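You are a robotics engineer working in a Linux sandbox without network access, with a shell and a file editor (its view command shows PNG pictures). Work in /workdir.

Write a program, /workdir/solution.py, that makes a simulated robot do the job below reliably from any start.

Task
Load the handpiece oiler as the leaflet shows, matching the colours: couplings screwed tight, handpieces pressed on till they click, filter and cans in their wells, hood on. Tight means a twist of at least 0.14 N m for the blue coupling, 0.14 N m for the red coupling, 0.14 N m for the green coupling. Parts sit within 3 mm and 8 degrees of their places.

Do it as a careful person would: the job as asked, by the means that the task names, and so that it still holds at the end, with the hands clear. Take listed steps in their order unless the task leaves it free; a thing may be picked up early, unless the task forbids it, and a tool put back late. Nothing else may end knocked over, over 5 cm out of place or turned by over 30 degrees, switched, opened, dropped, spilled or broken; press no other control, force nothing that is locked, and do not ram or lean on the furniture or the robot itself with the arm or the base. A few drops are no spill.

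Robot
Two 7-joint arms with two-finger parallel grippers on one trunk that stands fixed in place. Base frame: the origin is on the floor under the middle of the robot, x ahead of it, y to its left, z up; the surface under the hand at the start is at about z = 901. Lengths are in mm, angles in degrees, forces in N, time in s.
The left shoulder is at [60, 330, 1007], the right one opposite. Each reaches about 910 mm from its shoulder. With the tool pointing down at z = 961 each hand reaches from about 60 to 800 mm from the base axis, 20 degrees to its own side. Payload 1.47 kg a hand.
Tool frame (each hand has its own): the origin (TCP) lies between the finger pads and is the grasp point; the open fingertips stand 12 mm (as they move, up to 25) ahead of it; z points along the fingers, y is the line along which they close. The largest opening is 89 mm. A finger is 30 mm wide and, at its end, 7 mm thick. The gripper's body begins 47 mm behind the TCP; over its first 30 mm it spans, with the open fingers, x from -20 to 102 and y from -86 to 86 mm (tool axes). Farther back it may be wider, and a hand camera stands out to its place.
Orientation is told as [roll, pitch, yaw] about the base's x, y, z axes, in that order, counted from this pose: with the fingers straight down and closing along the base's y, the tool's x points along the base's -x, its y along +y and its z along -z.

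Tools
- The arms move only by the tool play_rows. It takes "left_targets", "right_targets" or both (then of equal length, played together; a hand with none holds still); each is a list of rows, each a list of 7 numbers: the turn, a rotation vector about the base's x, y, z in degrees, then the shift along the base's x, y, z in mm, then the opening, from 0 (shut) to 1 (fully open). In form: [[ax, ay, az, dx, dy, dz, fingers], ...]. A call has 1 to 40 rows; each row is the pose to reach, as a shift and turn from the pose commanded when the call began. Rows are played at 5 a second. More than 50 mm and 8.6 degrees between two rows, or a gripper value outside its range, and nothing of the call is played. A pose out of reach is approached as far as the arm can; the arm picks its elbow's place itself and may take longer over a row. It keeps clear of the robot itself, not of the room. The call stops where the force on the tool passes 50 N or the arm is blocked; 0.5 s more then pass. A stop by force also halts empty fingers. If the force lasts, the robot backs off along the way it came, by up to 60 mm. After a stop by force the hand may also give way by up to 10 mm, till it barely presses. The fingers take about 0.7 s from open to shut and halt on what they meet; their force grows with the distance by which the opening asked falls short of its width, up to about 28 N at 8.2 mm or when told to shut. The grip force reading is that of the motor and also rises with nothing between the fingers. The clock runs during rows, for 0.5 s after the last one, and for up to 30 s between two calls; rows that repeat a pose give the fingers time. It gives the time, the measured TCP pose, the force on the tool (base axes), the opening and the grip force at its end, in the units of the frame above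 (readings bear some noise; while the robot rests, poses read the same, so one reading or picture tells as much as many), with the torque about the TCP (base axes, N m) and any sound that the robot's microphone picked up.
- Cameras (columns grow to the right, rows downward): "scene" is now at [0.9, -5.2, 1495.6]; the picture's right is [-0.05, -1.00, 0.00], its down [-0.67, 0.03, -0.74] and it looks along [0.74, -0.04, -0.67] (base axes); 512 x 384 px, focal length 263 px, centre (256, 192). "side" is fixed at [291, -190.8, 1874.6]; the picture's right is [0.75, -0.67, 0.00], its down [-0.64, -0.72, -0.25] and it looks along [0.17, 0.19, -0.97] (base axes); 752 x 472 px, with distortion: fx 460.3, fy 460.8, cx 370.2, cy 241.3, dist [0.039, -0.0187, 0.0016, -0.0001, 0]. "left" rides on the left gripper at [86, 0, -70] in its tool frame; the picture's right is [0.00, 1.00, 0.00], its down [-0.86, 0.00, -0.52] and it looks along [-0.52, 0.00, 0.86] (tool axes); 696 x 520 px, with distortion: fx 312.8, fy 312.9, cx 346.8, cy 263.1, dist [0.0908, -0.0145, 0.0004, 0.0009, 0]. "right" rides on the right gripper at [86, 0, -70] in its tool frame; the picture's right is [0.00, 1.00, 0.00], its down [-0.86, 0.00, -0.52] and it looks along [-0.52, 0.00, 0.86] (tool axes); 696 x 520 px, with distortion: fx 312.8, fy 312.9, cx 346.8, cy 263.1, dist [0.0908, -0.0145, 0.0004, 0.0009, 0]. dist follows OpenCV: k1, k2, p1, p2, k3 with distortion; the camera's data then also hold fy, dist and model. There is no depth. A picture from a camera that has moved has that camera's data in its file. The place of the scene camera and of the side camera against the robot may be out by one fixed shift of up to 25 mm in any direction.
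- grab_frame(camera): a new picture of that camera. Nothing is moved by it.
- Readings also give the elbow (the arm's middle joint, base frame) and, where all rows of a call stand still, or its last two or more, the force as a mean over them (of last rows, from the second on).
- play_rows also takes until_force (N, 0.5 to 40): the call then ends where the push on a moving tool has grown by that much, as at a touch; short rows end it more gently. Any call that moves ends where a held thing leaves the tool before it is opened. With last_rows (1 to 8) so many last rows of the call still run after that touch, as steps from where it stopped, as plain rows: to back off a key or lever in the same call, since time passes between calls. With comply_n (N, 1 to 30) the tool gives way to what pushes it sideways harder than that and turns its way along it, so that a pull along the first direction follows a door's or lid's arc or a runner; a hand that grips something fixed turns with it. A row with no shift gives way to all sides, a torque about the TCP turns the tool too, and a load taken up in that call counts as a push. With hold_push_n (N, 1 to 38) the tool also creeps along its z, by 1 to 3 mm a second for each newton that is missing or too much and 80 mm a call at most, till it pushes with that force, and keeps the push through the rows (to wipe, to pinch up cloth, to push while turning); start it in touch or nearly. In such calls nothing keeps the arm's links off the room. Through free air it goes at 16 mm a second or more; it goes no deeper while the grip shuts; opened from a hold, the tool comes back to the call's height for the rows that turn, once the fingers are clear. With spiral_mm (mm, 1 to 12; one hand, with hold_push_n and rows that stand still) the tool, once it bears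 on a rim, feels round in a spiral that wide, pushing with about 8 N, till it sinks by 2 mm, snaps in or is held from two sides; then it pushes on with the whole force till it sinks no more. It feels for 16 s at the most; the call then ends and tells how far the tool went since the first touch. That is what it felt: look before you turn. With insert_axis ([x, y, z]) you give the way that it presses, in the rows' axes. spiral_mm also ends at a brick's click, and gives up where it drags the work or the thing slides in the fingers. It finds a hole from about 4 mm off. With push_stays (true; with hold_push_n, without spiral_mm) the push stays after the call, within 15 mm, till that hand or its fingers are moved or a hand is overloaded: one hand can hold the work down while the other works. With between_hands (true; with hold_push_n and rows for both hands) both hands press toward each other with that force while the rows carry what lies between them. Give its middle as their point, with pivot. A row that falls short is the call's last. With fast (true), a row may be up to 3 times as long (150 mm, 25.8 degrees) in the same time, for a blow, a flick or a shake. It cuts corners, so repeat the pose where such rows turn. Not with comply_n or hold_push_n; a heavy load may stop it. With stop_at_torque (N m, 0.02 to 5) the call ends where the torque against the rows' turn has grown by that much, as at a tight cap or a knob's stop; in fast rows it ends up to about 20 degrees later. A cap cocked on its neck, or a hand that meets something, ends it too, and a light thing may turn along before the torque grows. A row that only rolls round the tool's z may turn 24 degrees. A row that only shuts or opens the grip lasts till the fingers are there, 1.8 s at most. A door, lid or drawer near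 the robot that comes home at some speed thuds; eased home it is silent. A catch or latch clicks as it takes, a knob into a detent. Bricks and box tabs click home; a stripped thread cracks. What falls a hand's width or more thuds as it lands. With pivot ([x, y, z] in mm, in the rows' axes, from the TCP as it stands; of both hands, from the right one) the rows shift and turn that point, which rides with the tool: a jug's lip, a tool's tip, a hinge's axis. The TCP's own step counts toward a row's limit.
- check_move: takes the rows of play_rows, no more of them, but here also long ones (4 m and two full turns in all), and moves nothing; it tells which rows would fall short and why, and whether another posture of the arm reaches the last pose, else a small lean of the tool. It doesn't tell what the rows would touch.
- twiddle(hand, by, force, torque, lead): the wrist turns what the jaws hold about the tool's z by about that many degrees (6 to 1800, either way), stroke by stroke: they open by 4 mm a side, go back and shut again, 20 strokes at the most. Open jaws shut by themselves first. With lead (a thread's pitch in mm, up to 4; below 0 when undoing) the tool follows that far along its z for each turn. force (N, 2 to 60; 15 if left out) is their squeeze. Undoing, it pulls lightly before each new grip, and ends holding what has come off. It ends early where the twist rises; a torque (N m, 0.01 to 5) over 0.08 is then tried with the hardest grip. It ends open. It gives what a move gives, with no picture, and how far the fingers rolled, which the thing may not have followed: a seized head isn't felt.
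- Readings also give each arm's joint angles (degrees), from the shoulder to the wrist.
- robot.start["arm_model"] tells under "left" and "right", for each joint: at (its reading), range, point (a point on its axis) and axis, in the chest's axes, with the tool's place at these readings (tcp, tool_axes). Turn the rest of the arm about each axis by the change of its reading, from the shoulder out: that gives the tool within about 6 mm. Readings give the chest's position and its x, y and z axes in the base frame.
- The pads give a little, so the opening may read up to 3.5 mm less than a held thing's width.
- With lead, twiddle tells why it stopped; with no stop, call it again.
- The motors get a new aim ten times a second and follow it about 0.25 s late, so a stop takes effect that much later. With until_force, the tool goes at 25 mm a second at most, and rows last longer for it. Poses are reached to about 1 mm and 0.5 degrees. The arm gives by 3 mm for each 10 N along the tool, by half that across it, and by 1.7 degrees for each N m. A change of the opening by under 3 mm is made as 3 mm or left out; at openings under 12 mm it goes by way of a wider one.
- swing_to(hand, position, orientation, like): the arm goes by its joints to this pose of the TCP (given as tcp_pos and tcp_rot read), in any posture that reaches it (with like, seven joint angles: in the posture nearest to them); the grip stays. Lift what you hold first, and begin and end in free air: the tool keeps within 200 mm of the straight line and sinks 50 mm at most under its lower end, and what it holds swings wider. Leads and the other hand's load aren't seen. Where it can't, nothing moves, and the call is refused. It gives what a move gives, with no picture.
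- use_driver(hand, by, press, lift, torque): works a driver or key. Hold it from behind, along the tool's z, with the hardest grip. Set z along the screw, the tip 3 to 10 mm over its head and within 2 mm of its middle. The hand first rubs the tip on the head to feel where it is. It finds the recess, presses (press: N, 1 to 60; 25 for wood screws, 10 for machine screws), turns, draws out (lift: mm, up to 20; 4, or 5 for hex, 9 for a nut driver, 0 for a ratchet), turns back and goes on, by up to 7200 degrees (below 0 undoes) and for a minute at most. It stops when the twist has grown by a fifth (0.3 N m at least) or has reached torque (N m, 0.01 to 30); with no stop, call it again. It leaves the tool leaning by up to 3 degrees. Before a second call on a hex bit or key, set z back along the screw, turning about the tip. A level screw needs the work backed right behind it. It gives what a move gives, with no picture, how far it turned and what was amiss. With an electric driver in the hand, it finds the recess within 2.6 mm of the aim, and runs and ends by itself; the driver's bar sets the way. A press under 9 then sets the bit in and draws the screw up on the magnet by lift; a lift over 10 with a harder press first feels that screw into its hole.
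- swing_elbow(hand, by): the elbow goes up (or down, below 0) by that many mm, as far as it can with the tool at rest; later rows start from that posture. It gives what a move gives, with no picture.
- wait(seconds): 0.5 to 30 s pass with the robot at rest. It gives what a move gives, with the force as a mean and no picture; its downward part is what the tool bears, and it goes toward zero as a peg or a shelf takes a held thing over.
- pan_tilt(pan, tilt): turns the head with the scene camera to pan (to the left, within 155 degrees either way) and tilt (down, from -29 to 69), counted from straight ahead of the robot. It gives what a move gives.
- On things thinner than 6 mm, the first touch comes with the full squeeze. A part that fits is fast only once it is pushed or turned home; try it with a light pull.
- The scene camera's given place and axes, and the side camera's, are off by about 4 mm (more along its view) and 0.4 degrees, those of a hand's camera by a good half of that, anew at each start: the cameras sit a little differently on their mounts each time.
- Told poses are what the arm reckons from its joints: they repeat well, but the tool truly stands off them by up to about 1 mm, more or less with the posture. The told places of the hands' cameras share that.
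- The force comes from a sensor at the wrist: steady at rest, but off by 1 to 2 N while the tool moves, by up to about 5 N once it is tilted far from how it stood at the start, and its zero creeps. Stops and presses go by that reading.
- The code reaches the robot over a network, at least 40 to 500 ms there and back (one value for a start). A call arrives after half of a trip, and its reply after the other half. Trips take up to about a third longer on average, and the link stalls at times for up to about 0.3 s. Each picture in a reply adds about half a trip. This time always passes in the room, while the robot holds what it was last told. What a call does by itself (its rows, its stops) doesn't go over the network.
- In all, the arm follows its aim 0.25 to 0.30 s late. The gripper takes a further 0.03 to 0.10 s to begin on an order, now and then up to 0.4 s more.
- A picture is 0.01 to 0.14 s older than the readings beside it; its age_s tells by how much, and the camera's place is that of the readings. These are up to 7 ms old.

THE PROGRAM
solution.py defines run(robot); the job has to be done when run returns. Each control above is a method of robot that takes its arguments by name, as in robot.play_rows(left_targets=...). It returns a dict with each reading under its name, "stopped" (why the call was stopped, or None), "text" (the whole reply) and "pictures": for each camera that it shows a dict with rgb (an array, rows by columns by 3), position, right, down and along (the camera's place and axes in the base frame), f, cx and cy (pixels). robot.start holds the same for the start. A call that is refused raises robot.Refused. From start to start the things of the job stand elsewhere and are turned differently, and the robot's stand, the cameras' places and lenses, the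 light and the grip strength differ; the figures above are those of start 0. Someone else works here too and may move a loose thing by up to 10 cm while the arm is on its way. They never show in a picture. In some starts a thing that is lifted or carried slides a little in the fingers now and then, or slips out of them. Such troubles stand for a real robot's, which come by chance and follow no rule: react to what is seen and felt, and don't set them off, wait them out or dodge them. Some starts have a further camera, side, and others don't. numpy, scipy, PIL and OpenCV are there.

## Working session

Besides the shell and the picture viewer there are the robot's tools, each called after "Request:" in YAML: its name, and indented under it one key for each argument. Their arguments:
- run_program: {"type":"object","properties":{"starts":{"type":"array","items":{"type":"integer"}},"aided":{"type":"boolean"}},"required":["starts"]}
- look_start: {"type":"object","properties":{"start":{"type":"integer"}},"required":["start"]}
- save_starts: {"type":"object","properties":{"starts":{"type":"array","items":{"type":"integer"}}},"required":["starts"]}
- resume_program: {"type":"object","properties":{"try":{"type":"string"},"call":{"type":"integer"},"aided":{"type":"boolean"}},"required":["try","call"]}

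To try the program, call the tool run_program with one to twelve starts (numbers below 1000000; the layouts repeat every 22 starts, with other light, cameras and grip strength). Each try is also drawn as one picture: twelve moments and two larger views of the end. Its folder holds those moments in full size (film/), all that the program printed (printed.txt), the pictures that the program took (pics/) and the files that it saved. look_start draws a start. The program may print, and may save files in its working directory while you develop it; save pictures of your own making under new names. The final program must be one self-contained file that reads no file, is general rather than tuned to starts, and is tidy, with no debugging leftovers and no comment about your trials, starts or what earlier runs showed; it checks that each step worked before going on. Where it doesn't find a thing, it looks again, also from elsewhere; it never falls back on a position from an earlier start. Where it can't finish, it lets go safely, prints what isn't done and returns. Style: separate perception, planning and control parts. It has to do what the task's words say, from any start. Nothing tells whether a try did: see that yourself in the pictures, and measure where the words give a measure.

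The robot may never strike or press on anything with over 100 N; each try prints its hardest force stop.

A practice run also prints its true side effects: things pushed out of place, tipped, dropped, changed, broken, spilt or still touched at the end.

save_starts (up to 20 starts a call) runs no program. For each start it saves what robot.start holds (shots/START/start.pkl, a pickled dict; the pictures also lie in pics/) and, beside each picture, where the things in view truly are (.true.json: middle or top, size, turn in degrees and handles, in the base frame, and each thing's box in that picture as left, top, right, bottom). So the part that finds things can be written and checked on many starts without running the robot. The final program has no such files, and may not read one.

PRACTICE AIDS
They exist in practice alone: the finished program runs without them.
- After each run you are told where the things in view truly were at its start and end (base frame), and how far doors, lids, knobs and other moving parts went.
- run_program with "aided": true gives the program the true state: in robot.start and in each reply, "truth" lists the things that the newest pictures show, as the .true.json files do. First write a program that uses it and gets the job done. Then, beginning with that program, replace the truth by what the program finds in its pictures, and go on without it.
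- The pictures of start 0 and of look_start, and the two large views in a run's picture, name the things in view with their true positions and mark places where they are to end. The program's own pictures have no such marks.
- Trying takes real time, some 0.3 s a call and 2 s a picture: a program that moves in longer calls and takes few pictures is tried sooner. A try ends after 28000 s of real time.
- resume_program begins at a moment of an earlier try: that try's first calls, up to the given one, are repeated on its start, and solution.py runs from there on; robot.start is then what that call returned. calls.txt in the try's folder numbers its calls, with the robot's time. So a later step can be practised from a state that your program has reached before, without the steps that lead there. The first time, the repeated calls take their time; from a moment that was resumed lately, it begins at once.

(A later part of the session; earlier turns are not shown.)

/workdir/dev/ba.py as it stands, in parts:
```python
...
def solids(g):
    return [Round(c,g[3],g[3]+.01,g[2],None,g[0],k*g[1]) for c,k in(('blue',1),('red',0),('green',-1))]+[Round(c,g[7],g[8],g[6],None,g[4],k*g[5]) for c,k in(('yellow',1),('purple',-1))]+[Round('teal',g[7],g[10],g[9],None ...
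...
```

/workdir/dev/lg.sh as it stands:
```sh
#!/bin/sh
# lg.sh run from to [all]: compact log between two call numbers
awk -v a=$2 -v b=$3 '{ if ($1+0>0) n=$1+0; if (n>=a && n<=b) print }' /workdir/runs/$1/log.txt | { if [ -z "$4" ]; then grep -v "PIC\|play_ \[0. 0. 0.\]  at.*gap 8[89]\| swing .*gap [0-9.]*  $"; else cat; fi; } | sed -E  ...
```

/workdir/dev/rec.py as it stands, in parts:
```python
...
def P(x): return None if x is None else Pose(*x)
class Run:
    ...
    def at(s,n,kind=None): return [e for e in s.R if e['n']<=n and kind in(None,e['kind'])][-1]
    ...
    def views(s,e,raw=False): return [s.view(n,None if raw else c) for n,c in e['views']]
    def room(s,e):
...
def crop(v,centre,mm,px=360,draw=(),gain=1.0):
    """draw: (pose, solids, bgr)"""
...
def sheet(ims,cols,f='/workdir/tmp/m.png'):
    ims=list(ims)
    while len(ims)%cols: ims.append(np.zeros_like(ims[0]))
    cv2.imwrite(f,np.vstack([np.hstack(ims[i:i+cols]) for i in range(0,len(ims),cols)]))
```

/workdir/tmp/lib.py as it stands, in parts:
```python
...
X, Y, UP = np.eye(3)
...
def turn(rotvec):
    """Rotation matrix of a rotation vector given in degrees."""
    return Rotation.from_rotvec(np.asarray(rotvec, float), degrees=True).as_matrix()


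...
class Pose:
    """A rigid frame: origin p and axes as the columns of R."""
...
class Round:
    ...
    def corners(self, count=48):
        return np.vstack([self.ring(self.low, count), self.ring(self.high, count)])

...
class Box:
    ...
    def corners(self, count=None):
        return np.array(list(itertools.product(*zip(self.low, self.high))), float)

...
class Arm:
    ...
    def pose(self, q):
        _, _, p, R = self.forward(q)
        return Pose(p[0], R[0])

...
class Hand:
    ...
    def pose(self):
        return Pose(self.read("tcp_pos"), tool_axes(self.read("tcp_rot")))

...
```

```bash
cd /workdir; for d in runs/014*; do echo == $d; grep -E "!!" $d/log.txt | grep -v CRASH | cut -c1-150; done; sh dev/lg.sh 014_start7 28 135 | grep -v "^ find [rgcosm]\|twidd\|play_ \[.*gap 3[34]" | head -70
```

```text
== runs/014_start0
!! 144 Trouble: the blue coupling isn't where it was.
!! 247 Trouble: the blue coupling isn't where it was.
!! 278 Trouble: the blue coupling isn't where it was.
!! 375 Trouble: the blue coupling isn't where it was.
!! 375 calls 375 sim 746 s real 839 s cpu 99 done 0
== runs/014_start1
!! 103 Trouble: the blue coupling isn't where it was.
!! 157 Trouble: the blue coupling isn't where it was.
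!! 211 Trouble: the blue coupling isn't where it was.
!! 306 Trouble: the blue coupling isn't where it was.
!! 306 calls 306 sim 590 s real 694 s cpu 90 done 0
== runs/014_start13
!! 332 Trouble: the blue handpiece didn't click.
!! 372 Trouble: the blue handpiece didn't click.
!! 493 Trouble: the red handpiece doesn't sit right.
!! 530 Trouble: the red handpiece didn't click.
!! 530 calls 530 sim 1032 s real 1366 s cpu 87 done 4
== runs/014_start4
!! 108 Trouble: the blue coupling isn't where it was.
!! 174 Trouble: the blue coupling isn't where it was.
!! 205 Trouble: the blue coupling isn't where it was.
!! 288 Trouble: the blue coupling isn't where it was.
!! 288 calls 288 sim 641 s real 697 s cpu 78 done 0
== runs/014_start5
!! 353 Trouble: the blue handpiece isn't where it was.
!! 484 Trouble: the blue handpiece is nowhere in sight.
!! 557 Trouble: the blue handpiece isn't where it was.
!! 689 Trouble: the blue handpiece is nowhere in sight.
!! 689 calls 689 sim 1305 s real 1553 s cpu 134 done 3
== runs/014_start7
!! 99 Trouble: the blue coupling isn't where it was.
!! 170 Trouble: the blue coupling isn't where it was.
!! 239 Trouble: the blue coupling isn't where it was.
!! 293 Trouble: the blue coupling isn't where it was.
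!! 293 calls 293 sim 578 s real 660 s cpu 82 done 0
== runs/014_start8
!! 330 Trouble: the blue handpiece isn't where it was.
!! 480 Trouble: the fingers shut to 0 mm, not to the 19 mm of the blue handpiece.
!! 631 Trouble: the fingers shut to 0 mm, not to the 19 mm of the blue handpiece.
!! 783 Trouble: the fingers shut to 0 mm, not to the 19 mm of the blue handpiece.
!! 783 calls 783 sim 1662 s real 1809 s cpu 147 done 3
== runs/014_start9
!! 226 Trouble: the fingers met something on their way to the green coupling.
!! 396 Trouble: the blue handpiece doesn't keep still in the fingers.
!! 442 Trouble: the fingers met something on their way to the blue handpiece.
!! 483 Trouble: the fingers met something on their way to the blue handpiece.
!! 483 calls 483 sim 977 s real 1185 s cpu 103 done 3
 find blue coupling foot [528.5 -350.9 919.2] tilt 90.0 az 159 yaw -20.8 | TRUE(33) err [-0.7 -0.8 -0.8] tilt 90 yaw -114
 next_move blue coupling: r lean 9 cam 159 open 41 -> r lean 80 cam -16 open 41 seat True merit 1.3
34 65 r play_ [0. 0. 0.] at [499.2 -264.8 990.8] [0.1 -0.2 -74.9] F [0.1 0.1 0.0] gap 41.2 
 shift_of [1. 0.1 0.] foot [529.5 -350.8 919.2] tilt 90.0 az 159 yaw -20.8 | TRUE(37) err [0.3 -0.6 -0.8] tilt 90 yaw -114
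38 72 r play_ [5.5 -1.6 -54.8] uf8 at [510.2 -343.7 939.1] [0.1 -9.8 -21.0] F [0.0 0.1 0.1] gap 41.2 
39 73 r play_ [0. 0. 0.] at [510.1 -343.7 939.2] [0.1 -9.9 -21.0] F [0.0 0.0 0.4] gap 25.6 
40 76 r play_ [0. 0. 45.] at [510.1 -343.8 984.2] [0.2 -9.9 -21.0] F [0.0 0.1 -0.5] gap 25.6 
41 REFUSED  [588.6 -2.8 1080.5] [49.3 11.3 0.4 111.7 -94.3 65. 121.8]
45 87 r play_ [0. 0. -26.6] uf4 at [588.4 -3.1 993.4] [0.1 80.2 163.2] F [-1.4 -0.7 0.6] gap 25.6 
 anchor pic 49 True shift [1.5 0.4 1.3]
 anchor pic 53 True shift [1.8 0.2 0.5]
 anchor pic 55 True shift [0.4 0.3 0.]
 find_held blue coupling sure 0.93 slid [0.6 -0. -0.4] 0.0 foot [607.5 -8.1 973.5] tilt 0.2 az 105 yaw 163.2 seatoff [-0.5 0.5 22.4] | TRUE(55) err [0.5 0.9 -0.2] tilt 0 yaw -106
56 105 r play_ [0.4 -0.8 -0.6] uf8 at [588.5 -4.0 993.6] [0.0 80.2 163.2] F [-1.6 -0.5 0.3] gap 25.6 
57 110 r play_ [0. 0. -21.4] uf4 at [588.5 -3.6 974.6] [0.3 80.2 163.4] F [-1.4 -0.5 1.1] gap 25.6 STOPF
58 111 r play_ [0. 0. 0.] at [588.5 -3.6 974.6] [0.2 80.2 163.4] F [-1.3 -0.8 0.7] gap 41.6 
61 117 r play_ [-33.8 10.3 42.1] at [555.4 6.4 1016.6] [0.1 80.2 163.3] F [-1.3 -0.7 0.8] gap 41.6 
62 118 r play_ [0. 0. 0.] at [555.6 6.3 1016.2] [0.2 80.2 163.3] F [-1.4 -0.7 0.9] gap 38.8 
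 anchor pic 67 True shift [0.7 0.8 0.2]
68 130 r play_ [-0.7 -0.8 -45.1] uf8 at [607.0 -9.8 982.0] [-0.2 0.0 -89.9] F [0.2 0.2 -0.1] gap 38.8 
70 140 r play_ [0. 0. 0.] at [606.7 -8.5 981.8] [0.3 0.0 -89.8] F [-0.1 0.5 0.2] gap 37.9 
71 141 r play_ [0.4 -0.9 0.7] uf8 at [607.7 -10.1 982.6] [0.2 0.0 -90.1] F [0.0 0.1 -0.2] gap 37.9 
73 152 r play_ [0. 0. 0.] at [606.6 -9.5 981.6] [-0.1 0.0 -90.0] F [0.0 0.0 -0.3] gap 38.8 
74 153 r play_ [0.7 -0.3 0.] uf8 at [606.7 -9.5 981.6] [-0.1 0.0 -89.9] F [0.0 0.2 -0.2] gap 38.8 
76 163 r play_ [0. 0. 0.] at [606.2 -8.9 981.5] [0.2 0.0 -89.8] F [0.1 0.1 -0.3] gap 37.9 
77 164 r play_ [-0.1 -0.1 0.1] uf8 at [606.3 -9.2 981.6] [0.2 0.0 -90.1] F [0.1 0.1 -0.3] gap 37.9 
79 174 r play_ [0. 0. 0.] at [607.3 -9.0 980.9] [-0.2 0.1 -90.0] F [-0.1 0.3 -0.2] gap 37.9 
80 175 r play_ [0. -0.6 0.7] uf8 at [607.0 -10.4 981.0] [-0.2 0.1 -89.9] F [0.0 0.4 -0.2] gap 37.9 
82 185 r play_ [0. 0. 0.] at [606.9 -9.0 980.9] [0.0 0.5 -89.7] F [0.0 -0.3 -0.4] gap 38.8 
83 186 r play_ [0.6 -0.5 1.] uf8 at [607.8 -9.8 982.5] [0.5 -0.1 -89.7] F [0.1 0.0 -0.2] gap 38.8 
85 196 r play_ [0. 0. 0.] at [607.4 -9.4 982.0] [0.2 -0.1 -89.8] F [0.1 0.1 -0.1] gap 37.9 
86 197 r play_ [0.2 -0.5 -0.3] uf8 at [607.1 -9.6 981.3] [-0.3 -0.1 -90.1] F [0.1 0.2 0.2] gap 37.9 
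88 207 r play_ [0. 0. 0.] at [607.0 -9.4 981.0] [0.1 0.3 -89.8] F [0.3 0.1 -0.2] gap 37.9 
89 208 r play_ [0.1 -0.1 0.9] uf8 at [607.2 -9.6 981.9] [0.1 0.3 -89.8] F [-0.1 0.2 0.1] gap 37.9 
91 233 r play_ [0. 0. 45.] at [607.0 -9.3 1026.0] [0.1 0.2 166.6] F [0.1 0.1 -0.2] gap 39.2 
 anchor pic 96 True shift [0.9 0.1 0.1]
 anchor pic 99 True shift [0.5 0.3 0.1]
 find_seated sure 0.00
 find_part sure 0.00
 find_part sure 0.04
 find blue coupling None
!! 99 Trouble: the blue coupling isn't where it was.
 find_oiler (array([643.6 -67.2 906.6]) -1.9 np.float64(0.988))
 find blue handpiece foot [671. -211.4 910.5] tilt 0.0 az 0 yaw -26.0 | TRUE(126) err [1.1 0.1 0.1] tilt 0 yaw -27
 find_part sure 0.00
 find_part sure 0.15
 find blue coupling None
 find_part sure 0.00
 find_part sure 0.15
 find blue coupling None
 find_part sure 0.00
 find_part sure 0.15
 find blue coupling None
 find_part sure 0.00
 find_part sure 0.00
 find blue coupling None
 find_part sure 0.00
 find_part sure 0.00
 find blue coupling None
 find_part sure 0.00
 find_part sure 0.00
 find blue coupling None
```

```bash
cd /workdir && sh dev/lg.sh 014_start13 270 333 | grep -v "^ anchor" | tail -32;  sh dev/lg.sh 014_start13 360 500 | grep -v "^ anchor\|^ find [gcosm]" | cut -c1-175
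```

```text
 find_seated sure 0.63
 find green coupling foot [603.6 -159.1 962.6] tilt 0.0 az 156 yaw -145.0 seatoff [-0.2 0.1 0.] | TRUE(271) err [1.6 0.9 -0.1] tilt 0 yaw 129
 load DONE green coupling
====== 271 blue handpiece
 find blue handpiece foot [658.6 -253.6 922.] tilt 0.0 az 0 yaw -32.0 | TRUE(278) err [0.6 -0.4 0.7] tilt 0 yaw -35
 next_move blue handpiece: r lean 9 cam -31 open 35 -> r lean 9 cam -10 open 35 seat True merit 1.9
279 615 r play_ [0. 0. 0.] at [720.1 -299.4 1059.4] [-0.1 -30.1 75.1] F [0.3 0.5 -0.2] gap 35.6 
 shift_of [0. 0. 0.] foot [658.6 -253.6 922.] tilt 0.0 az 0 yaw -32.0 | TRUE(283) err [0.6 -0.4 0.7] tilt 0 yaw -35
284 625 r play_ [6.5 -4.1 -88.2] uf8 at [654.5 -251.4 976.3] [0.2 10.1 147.9] F [0.0 0.3 0.1] gap 35.6 
285 626 r play_ [0. 0. 0.] at [655.9 -251.5 976.6] [0.1 10.1 147.9] F [0.0 0.3 0.5] gap 19.6 
286 628 r play_ [0. 0. 45.] at [655.7 -251.7 1021.0] [0.2 10.1 147.9] F [-0.1 0.3 -0.7] gap 19.6 
289 634 r play_ [0. 0. -15.9] uf4 at [620.2 -45.6 1062.6] [0.2 9.9 170.0] F [-0.1 0.2 -0.6] gap 19.6 
 find_held blue handpiece sure 0.73 slid [0.3 0. 0.7] 0.8 foot [623.8 -46.2 1007.4] tilt 0.6 az 165 yaw -20.9 seatoff [-0.1 0.2 29.] | TRUE(301) err [0.5 -0.3 0.1] tilt 0 yaw -13
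302 652 r play_ [1.1 -1.2 1.6] uf8 at [621.3 -46.7 1064.7] [0.2 9.2 -179.2] F [0.1 0.0 -0.7] gap 19.6 
 route NONE [16.9 24. 0.1 68.5 14.3 83.2 105.9] [49.8 -2.3 -0. 123.8 -83.7 29.8 101.9]
 find_held blue handpiece sure 0.80 slid [0. 0.1 -0.3] 0.3 foot [624.2 -46.8 1009.6] tilt 0.4 az 12 yaw -5.1 seatoff [0.4 -0.3 31.2] | TRUE(315) err [1. -0. 0.2] tilt 0 yaw -2
316 675 r play_ [-0.3 0.6 -0.4] uf8 at [620.6 -46.2 1064.0] [0.2 9.6 176.0] F [0.1 0.3 -0.9] gap 19.6 
317 681 r play_ [0. 0. -32.1] uf4 at [620.6 -46.1 1034.5] [0.2 9.7 176.1] F [-0.6 -0.2 2.8] gap 19.6 
318 682 r play_ [0. 0. 0.] at [620.6 -46.3 1031.6] [0.2 9.7 176.1] F [-0.1 0.2 0.1] gap 35.2 
321 689 r play_ [-7.6 1.3 88.2] at [612.4 -44.5 1119.0] [0.2 9.6 176.1] F [0.0 0.3 -0.3] gap 35.2 
322 690 r play_ [0. 0. 0.] at [612.4 -44.6 1120.1] [0.1 9.7 176.1] F [-0.1 0.2 -0.3] gap 0.0 
326 697 r play_ [1.2 1.1 -31.7] uf4 at [623.8 -48.9 1098.1] [0.0 8.2 -150.0] F [0.0 0.3 0.5] gap 0.0 STOPF
327 700 r play_ [0. 0. 0.] {'hold_push_n': 14} at [625.5 -48.1 1097.4] [0.2 9.1 -150.0] F [0.2 -0.2 14.2] gap 0.0 
328 702 r play_ [0. 0. 0.] {'hold_push_n': 22} at [626.6 -47.6 1097.0] [0.3 9.7 -150.0] F [-1.2 -1.2 22.8] gap 0.0 
329 705 r play_ [0. 0. 0.] {'hold_push_n': 28} at [626.6 -47.1 1096.9] [0.3 9.8 -149.9] F [-5.2 -3.3 27.3] gap 0.0 
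330 708 r play_ [0. 0. 0.] {'hold_push_n': 33} at [626.5 -47.0 1096.8] [0.3 10.1 -149.9] F [-5.2 -2.8 31.7] gap 0.0 
331 710 r play_ [0. 0. 0.] {'hold_push_n': 38} at [626.6 -46.6 1096.7] [0.3 10.4 -149.9] F [-8.9 -4.0 36.9] gap 0.0 
332 711 r play_ [-1.5 -0.9 24.9] at [626.3 -47.5 1097.4] [0.1 8.8 -150.0] F [0.1 0.1 10.7] gap 0.0 
!! 332 Trouble: the blue handpiece didn't click.
 find_oiler (array([651. -109.4 918.1]) -10.2 np.float64(0.988))
 find red handpiece foot [649.7 -311.5 922.] tilt 0.0 az 0 yaw -12.0 | TRUE(361) err [2.2 -0.2 0.7] tilt 0 yaw -10
362 756 r play_ [0. 0. 0.] at [539.8 -329.1 1170.1] [0.0 35.0 -179.9] F [0.0 0.3 0.0] gap 0.0 
366 763 r play_ [1.2 1.1 -31.6] uf4 at [623.8 -49.1 1098.1] [0.0 7.9 -150.1] F [-0.1 0.1 0.7] gap 0.0 STOPF
367 766 r play_ [0. 0. 0.] {'hold_push_n': 14} at [626.6 -49.0 1097.5] [0.1 9.1 -150.1] F [0.2 -0.3 14.3] gap 0.0 
368 768 r play_ [0. 0. 0.] {'hold_push_n': 22} at [627.4 -48.3 1097.2] [0.2 9.7 -150.1] F [-1.0 -1.0 21.1] gap 0.0 
369 771 r play_ [0. 0. 0.] {'hold_push_n': 28} at [627.4 -48.0 1097.1] [0.2 9.9 -150.0] F [-4.5 -2.2 26.9] gap 0.0 
370 774 r play_ [0. 0. 0.] {'hold_push_n': 33} at [627.2 -47.8 1096.8] [0.2 10.2 -150.0] F [-5.6 -2.7 32.4] gap 0.0 
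371 776 r play_ [0. 0. 0.] {'hold_push_n': 38} at [627.3 -47.4 1096.7] [0.2 10.4 -150.0] F [-9.1 -4.0 36.8] gap 0.0 
372 777 r play_ [-1.5 -0.9 24.9] at [627.2 -48.2 1097.7] [0.1 8.8 -150.1] F [0.1 0.0 10.2] gap 0.0 
!! 372 Trouble: the blue handpiece didn't click.
 find_oiler (array([651.1 -109.2 918.1]) -10.1 np.float64(0.987))
 find red handpiece foot [650.1 -311.4 922.] tilt 0.0 az 0 yaw -13.0 | TRUE(401) err [2.5 -0.2 0.7] tilt 0 yaw -10
402 822 r play_ [0. 0. 0.] at [540.2 -330.3 1170.0] [0.1 35.1 -180.0] F [-0.1 0.3 -0.1] gap 0.0 
406 830 r play_ [1. 1.2 -31.7] uf4 at [624.3 -49.1 1098.2] [-0.1 8.4 -149.9] F [-0.2 0.0 0.6] gap 0.0 STOPF
407 833 r play_ [0. 0. 0.] {'hold_push_n': 14} at [625.9 -48.3 1097.5] [0.2 9.0 -149.9] F [0.1 -0.2 14.3] gap 0.0 
408 836 r play_ [0. 0. 0.] {'hold_push_n': 22} at [627.6 -48.0 1097.1] [0.3 9.6 -149.9] F [-0.8 -0.9 21.2] gap 0.0 
409 838 r play_ [0. 0. 0.] {'hold_push_n': 28} at [627.5 -47.9 1097.0] [0.3 10.1 -149.9] F [-1.7 -1.5 28.1] gap 0.0 
410 841 r play_ [0. 0. 0.] {'hold_push_n': 33} at [627.6 -47.6 1096.9] [0.3 10.2 -149.8] F [-4.9 -2.5 32.6] gap 0.0 
411 843 r play_ [0. 0. 0.] {'hold_push_n': 38} at [625.7 -48.6 1096.2] [0.3 10.0 -149.9] F [-11.8 -6.3 36.7] gap 0.0 {'heard': 'snap'}
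412 844 r play_ [-1.5 -0.9 24.9] at [625.5 -48.6 1096.6] [0.1 8.3 -149.9] F [-4.2 -2.6 9.6] gap 0.0 
 find_seated sure 0.60
 find blue handpiece foot [624.2 -46.3 978.6] tilt 0.0 az 133 yaw -15.1 seatoff [-0.1 -0. 0.1] | TRUE(422) err [1.6 -0.2 0.2] tilt 0 yaw -6
 load DONE blue handpiece
====== 422 red handpiece
 find red handpiece foot [649.6 -312.4 922.] tilt 0.0 az 0 yaw -29.0 | TRUE(430) err [1.7 -2.1 0.7] tilt 0 yaw -10
 next_move red handpiece: r lean 0 cam 61 open 35 -> r lean 0 cam 79 open 35 seat True merit 2.2
431 876 r play_ [0. 0. 0.] at [719.8 -351.1 995.8] [-0.3 0.1 150.0] F [-0.2 0.1 -0.1] gap 35.6 
 shift_of [0. 0. 0.] foot [649.6 -312.4 922.] tilt 0.0 az 0 yaw -29.0 | TRUE(435) err [1.7 -2.1 0.7] tilt 0 yaw -10
436 886 r play_ [0. 0. -88.6] uf8 at [650.2 -312.4 973.4] [-0.2 -0.1 -119.0] F [-0.1 0.2 -0.1] gap 35.6 
437 888 r play_ [0. 0. 0.] at [648.9 -311.3 973.4] [-0.4 -0.2 -119.0] F [-2.8 1.4 0.8] gap 19.6 
438 890 r play_ [0. 0. 45.] at [649.8 -312.3 1019.1] [-0.1 -0.1 -119.0] F [-0.3 0.4 -0.8] gap 19.6 
440 892 r play_ [0. 0. -15.9] uf4 at [614.1 -102.6 1060.9] [-0.1 0.1 -100.4] F [0.0 0.2 -0.5] gap 19.6 
 find_held red handpiece sure 0.85 slid [0. -0.2 0.6] 0.3 foot [615.4 -103.2 1009.] tilt 0.2 az 163 yaw 19.6 seatoff [1.3 -0.3 30.5] | TRUE(451) err [0.5 1.1 0.6] tilt 0 yaw 8
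452 911 r play_ [-0.7 0.6 0.4] uf8 at [613.2 -101.8 1061.7] [-0.1 0.1 -130.3] F [0.2 0.0 -1.0] gap 19.6 
 find_held red handpiece sure 0.88 slid [0.6 -0.1 0.] 0.1 foot [614.5 -102.2 1009.6] tilt 0.3 az 117 yaw 7.7 seatoff [0.2 0.5 31.2] | TRUE(461) err [1.8 2.5 0.3] tilt 0 yaw -2
462 924 r play_ [-0.2 -0.6 -0.7] uf8 at [613.2 -102.6 1060.9] [-0.5 0.4 -148.0] F [-0.1 0.3 -0.5] gap 19.6 
 find_held red handpiece sure 0.87 slid [0.1 -0.2 0.6] 0.0 foot [614.3 -102.6 1009.] tilt 0.3 az -112 yaw -8.0 seatoff [0.1 0.1 30.5] | TRUE(470) err [1.7 1.8 0.6] tilt 1 yaw 
471 932 r play_ [0.2 -0. 0.2] uf8 at [613.5 -102.7 1060.4] [-0.1 0.1 -149.9] F [0.1 0.0 -0.6] gap 19.6 
472 938 r play_ [0. 0. -32.1] uf4 at [613.7 -102.4 1031.3] [-0.1 0.2 -149.9] F [-0.4 0.1 3.0] gap 19.6 
473 940 r play_ [0. 0. 0.] at [613.6 -102.7 1028.6] [-0.1 0.2 -149.9] F [-0.1 0.1 -0.1] gap 35.2 
476 946 r play_ [0. 0. 88.6] at [613.1 -102.8 1117.1] [-0.1 0.2 -149.9] F [0.1 0.1 -0.3] gap 35.2 
477 948 r play_ [0. 0. 0.] at [613.1 -102.8 1117.4] [-0.1 0.2 -149.9] F [-0.1 0.3 -0.2] gap 0.0 
481 954 r play_ [0.1 0.4 -31.4] uf4 at [615.8 -103.4 1098.3] [0.1 4.1 -165.0] F [0.0 0.2 0.7] gap 0.0 STOPF
482 957 r play_ [0. 0. 0.] {'hold_push_n': 14} at [616.6 -103.2 1097.7] [0.1 5.1 -165.1] F [0.5 -0.3 14.1] gap 0.0 
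483 960 r play_ [0. 0. 0.] {'hold_push_n': 22} at [616.6 -103.3 1096.8] [0.1 5.3 -165.1] F [-3.3 -2.2 21.4] gap 0.0 {'heard': 'snap'}
484 961 r play_ [-0.8 -0.2 25.] at [615.6 -103.3 1103.1] [0.1 4.1 -165.0] F [0.2 0.3 0.1] gap 0.0 
 find_seated sure 0.48
 find red handpiece foot [614. -102.5 978.6] tilt 0.0 az -174 yaw -41.0 seatoff [-0.2 0.1 0.2] | TRUE(493) err [0.6 0.2 0.2] tilt 0 yaw -41
!! 493 Trouble: the red handpiece doesn't sit right.
```

```bash
cd /workdir && cat > dev/hp.py <<'E'
import sys; sys.path[:0]=['/workdir/dev']
from rec import *
def true_pose(p,t):
    l=np.vstack([s.corners(24) for s in p.solids]); mid=(l.min(0)+l.max(0))/2
    R=turn((t['yaw']+90)*UP); return Pose(np.array(t['centre'])-R@mid,R)
E
cat > tmp/a.py <<'E'
import sys; sys.path[:0]=['/workdir/dev']
from hp import *
ims=[]
r=Run('014_start13')
for n,kind in((430,'find'),(451,'held'),(461,'held'),(422,'find'),(493,'find')):
    e=r.at(n,kind); room=r.room(e); p=room.P[e['part']]; pose=true_pose(p,e['truth'][p.name])
    for v in r.views(e): ims.append(crop(v,pose.at([3,0,72]),36,440,[(pose,p.solids[4:],(0,255,255))]))
sheet(ims,4)
E
python3 tmp/a.py
```

```text
(no output)
```

View /workdir/tmp/m.png

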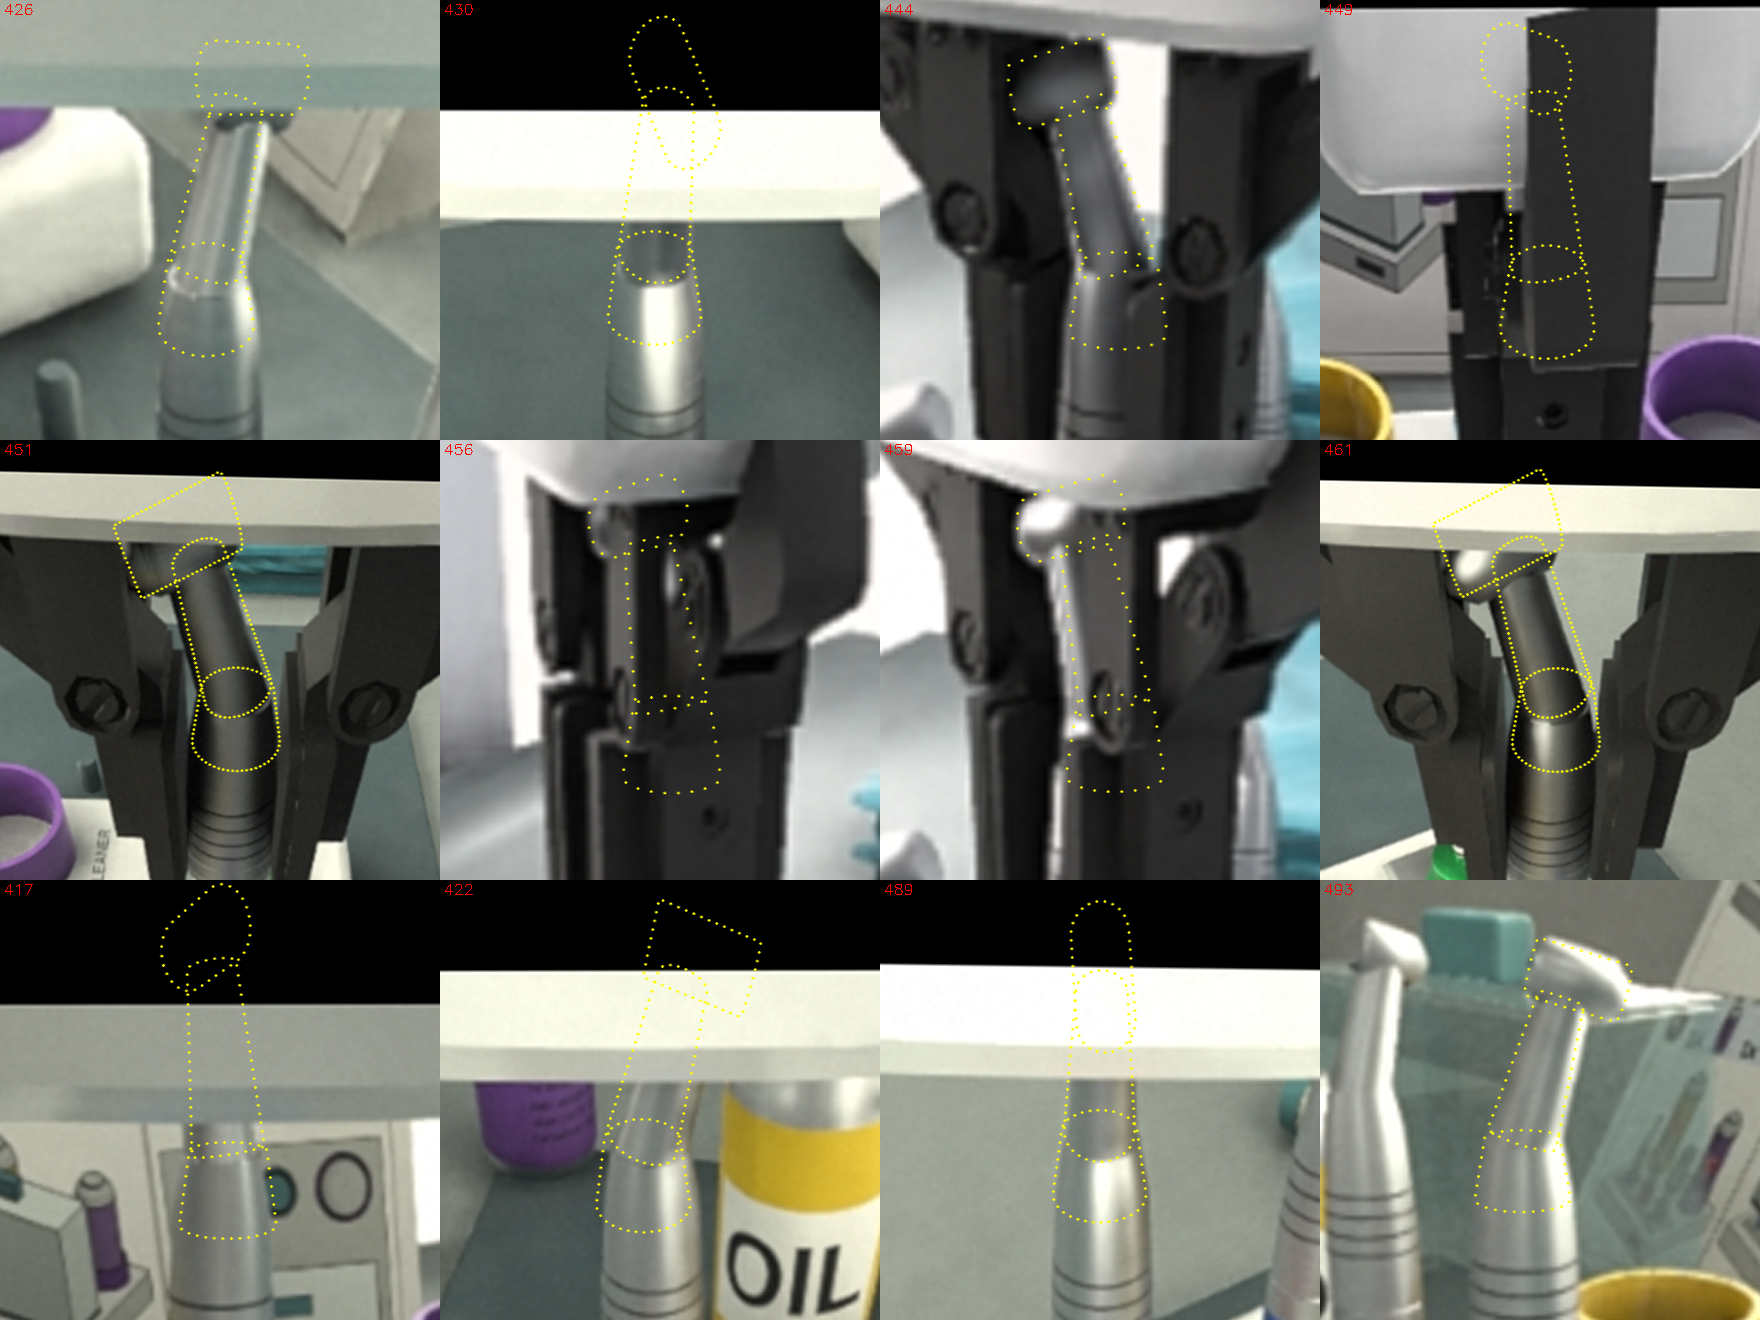

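```bash
cd /workdir && sh dev/lg.sh 014_start5 325 353 | grep -v "^ anchor" | cut -c1-160; echo; sh dev/lg.sh 014_start8 305 330 | grep -v "^ anchor" | cut -c1-160; echo; sh dev/lg.sh 014_start9 216 226 | grep -v "^ anchor" | cut -c1-160;  sh dev/lg.sh 014_start9 394 442 | grep -v "^ anchor\|^ find [rgcosm]" | cut -c1-160
```

```text
 find_held blue handpiece sure 0.78 slid [0.8 0.7 -0.6] 0.3 foot [565.2 81.3 1011.7] tilt 0.1 az 115 yaw 0.1 seatoff [0. -0.7 32.1] | TRUE(329) err [-0.1 0.4 -0
330 746 l play_ [0.3 0.6 -0.7] uf8 at [559.6 86.2 1060.4] [0.3 21.1 140.3] F [0.6 1.1 -1.6] gap 20.3 
331 752 l play_ [0. 0. -33.] uf4 at [559.6 86.4 1030.1] [0.3 21.1 140.3] F [0.6 1.4 -0.6] gap 20.3 STOPF
332 753 l play_ [0. 0. 0.] at [559.7 86.4 1030.1] [0.3 21.1 140.3] F [0.7 1.4 -0.8] gap 36.4 
335 760 l play_ [-11.8 12.5 97.7] at [548.3 98.5 1127.8] [0.3 21.1 140.3] F [0.5 1.0 -0.6] gap 36.4 
336 762 l play_ [0. 0. 0.] at [548.0 98.8 1128.0] [0.3 21.1 140.3] F [0.4 1.2 -0.5] gap 0.0 
341 771 l play_ [-0.2 -0.2 -30.8] uf4 at [568.6 82.8 1105.2] [-0.2 0.1 149.8] F [0.9 0.9 0.0] gap 0.0 STOPF
342 774 l play_ [0. 0. 0.] {'hold_push_n': 14} at [568.5 82.0 1104.6] [-0.3 1.1 149.8] F [1.4 1.3 14.0] gap 0.0 
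343 776 l play_ [0. 0. 0.] {'hold_push_n': 22} at [569.1 82.6 1104.3] [-0.3 1.7 149.8] F [1.6 0.9 21.7] gap 0.0 
344 779 l play_ [0. 0. 0.] {'hold_push_n': 28} at [568.9 82.5 1103.2] [-0.4 1.9 149.9] F [-1.5 2.9 27.7] gap 0.0 {'heard': 'snap'}
345 781 l play_ [0. 0. 25.] at [568.1 81.9 1104.5] [0.0 0.1 149.9] F [0.8 0.9 -0.9] gap 0.0 
 find_seated sure 0.00
 find_part sure 0.00
 find_part sure 0.00
 find blue handpiece None
!! 353 Trouble: the blue handpiece isn't where it was.

 find_held blue handpiece sure 0.77 slid [-0.7 0.5 -0.6] 1.7 foot [605.6 110.7 989.4] tilt 1.7 az 11 yaw -9.2 seatoff [-0.8 -0.1 30.3] | TRUE(307) err [1.3 -3.6
308 785 l play_ [-0.5 -0.7 -0.1] uf8 at [598.9 108.8 1037.0] [0.1 20.0 -154.2] F [1.1 1.6 -1.1] gap 19.2 
309 792 l play_ [0. 0. -31.5] uf4 at [599.5 108.7 1008.4] [0.2 20.1 -154.2] F [1.1 1.6 2.0] gap 19.2 
310 793 l play_ [0. 0. 0.] at [598.2 108.6 1005.5] [0.2 20.1 -154.2] F [1.2 1.4 -0.6] gap 34.8 
313 801 l play_ [-15.2 5.6 92.] at [583.2 114.1 1097.3] [0.2 20.1 -154.2] F [1.3 1.5 -0.7] gap 34.8 
314 802 l play_ [0. 0. 0.] at [583.3 114.3 1097.8] [0.2 20.1 -154.2] F [1.4 1.4 -0.5] gap 0.0 
319 812 l play_ [-1. 0. -30.4] uf4 at [609.3 110.6 1077.3] [0.0 0.1 165.1] F [1.3 1.2 0.2] gap 0.0 STOPF
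320 815 l play_ [0. 0. 0.] {'hold_push_n': 14} at [610.3 110.2 1076.8] [-0.1 1.1 165.1] F [1.5 2.0 14.1] gap 0.0 
321 818 l play_ [0. 0. 0.] {'hold_push_n': 22} at [609.4 110.6 1075.9] [-0.1 1.4 165.2] F [-1.1 3.0 21.6] gap 0.0 {'heard': 'snap'}
322 820 l play_ [0. 0. 25.] at [609.0 110.5 1082.0] [0.0 0.2 165.1] F [1.2 1.2 -1.2] gap 0.0 
 find_seated sure 0.00
 find_part sure 0.00
 find_part sure 0.00
 find blue handpiece None
!! 330 Trouble: the blue handpiece isn't where it was.

 find green coupling foot [410.4 -327.8 919.1] tilt 90.0 az -44 yaw -43.5 | TRUE(220) err [-1.3 0.6 1.1] tilt 90 yaw 46
 next_move green coupling: r lean 20 cam -43 open 42 -> r lean 70 cam 15 open 42 seat True merit 1.5
221 497 r play_ [0. 0. 0.] at [475.4 -386.9 1048.6] [0.0 -0.1 -104.9] F [-0.2 0.5 -0.2] gap 43.2 
 shift_of [1.5 -1.9 0.] foot [412. -329.7 919.1] tilt 90.0 az -44 yaw -43.5 | TRUE(224) err [0.2 -1.3 1.1] tilt 90 yaw 46
225 504 r play_ [-5.4 4.7 -54.2] uf8 at [430.6 -346.1 939.8] [-0.4 -19.9 136.7] F [-0.7 0.4 6.0] gap 43.6 
226 505 r play_ [6.9 -6.6 54.2] at [437.2 -353.5 990.3] [0.0 -20.0 136.5] F [0.0 0.2 -0.6] gap 43.2 
!! 226 Trouble: the fingers met something on their way to the green coupling.
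396 828 r play_ [0. 0. 45.] at [614.2 -43.8 1105.3] [-0.8 18.4 160.9] F [-0.1 0.4 -1.0] gap 20.9 
!! 396 Trouble: the blue handpiece doesn't keep still in the fingers.
398 835 r play_ [0. 0. -100.3] uf4 at [344.8 -65.7 957.6] [-0.8 18.3 -139.0] F [-0.6 -0.3 0.7] gap 20.9 STOPF
399 837 r play_ [0. 0. 0.] at [344.8 -65.6 957.6] [-0.8 18.3 -139.0] F [-0.3 0.0 0.2] gap 40.7 
400 839 r play_ [-14.1 -13.2 119.3] at [330.4 -79.0 1076.6] [-0.8 18.4 -139.0] F [-0.5 0.3 -0.2] gap 40.7 
 find_oiler (array([645.5 -114.2 913.3]) -14.3 np.float64(1.046))
 find blue handpiece foot [353.3 -60.2 905.7] tilt 0.0 az 0 yaw 17.0 | TRUE(428) err [2.8 -0.2 1.1] tilt 0 yaw 19
 find blue handpiece foot [349.5 -60.3 905.7] tilt 0.0 az 0 yaw -165.0 | TRUE(435) err [-8. -2.2 1.1] tilt 0 yaw 19
 next_move blue handpiece: r lean 9 cam 29 open 36 -> r lean 9 cam -179 open 36 seat True merit 2.2
436 893 r play_ [0. 0. 0.] at [276.2 -83.3 983.8] [-0.2 -0.1 15.0] F [0.0 0.1 0.1] gap 36.7 
 shift_of [1.8 0.1 0.] foot [351.4 -60.2 905.7] tilt 0.0 az 0 yaw -165.0 | TRUE(440) err [-6.2 -2.2 1.1] tilt 0 yaw 19
441 905 r play_ [-6.4 -4.7 -107.9] uf8 at [356.3 -57.0 958.0] [-0.2 -9.8 -150.1] F [-0.1 0.5 1.2] gap 36.7 STOPF
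442 907 r play_ [5.6 4.1 95.2] at [361.7 -53.5 1053.5] [-0.2 -9.7 -150.1] F [0.1 0.4 0.5] gap 36.7 
!! 442 Trouble: the fingers met something on their way to the blue handpiece.
```

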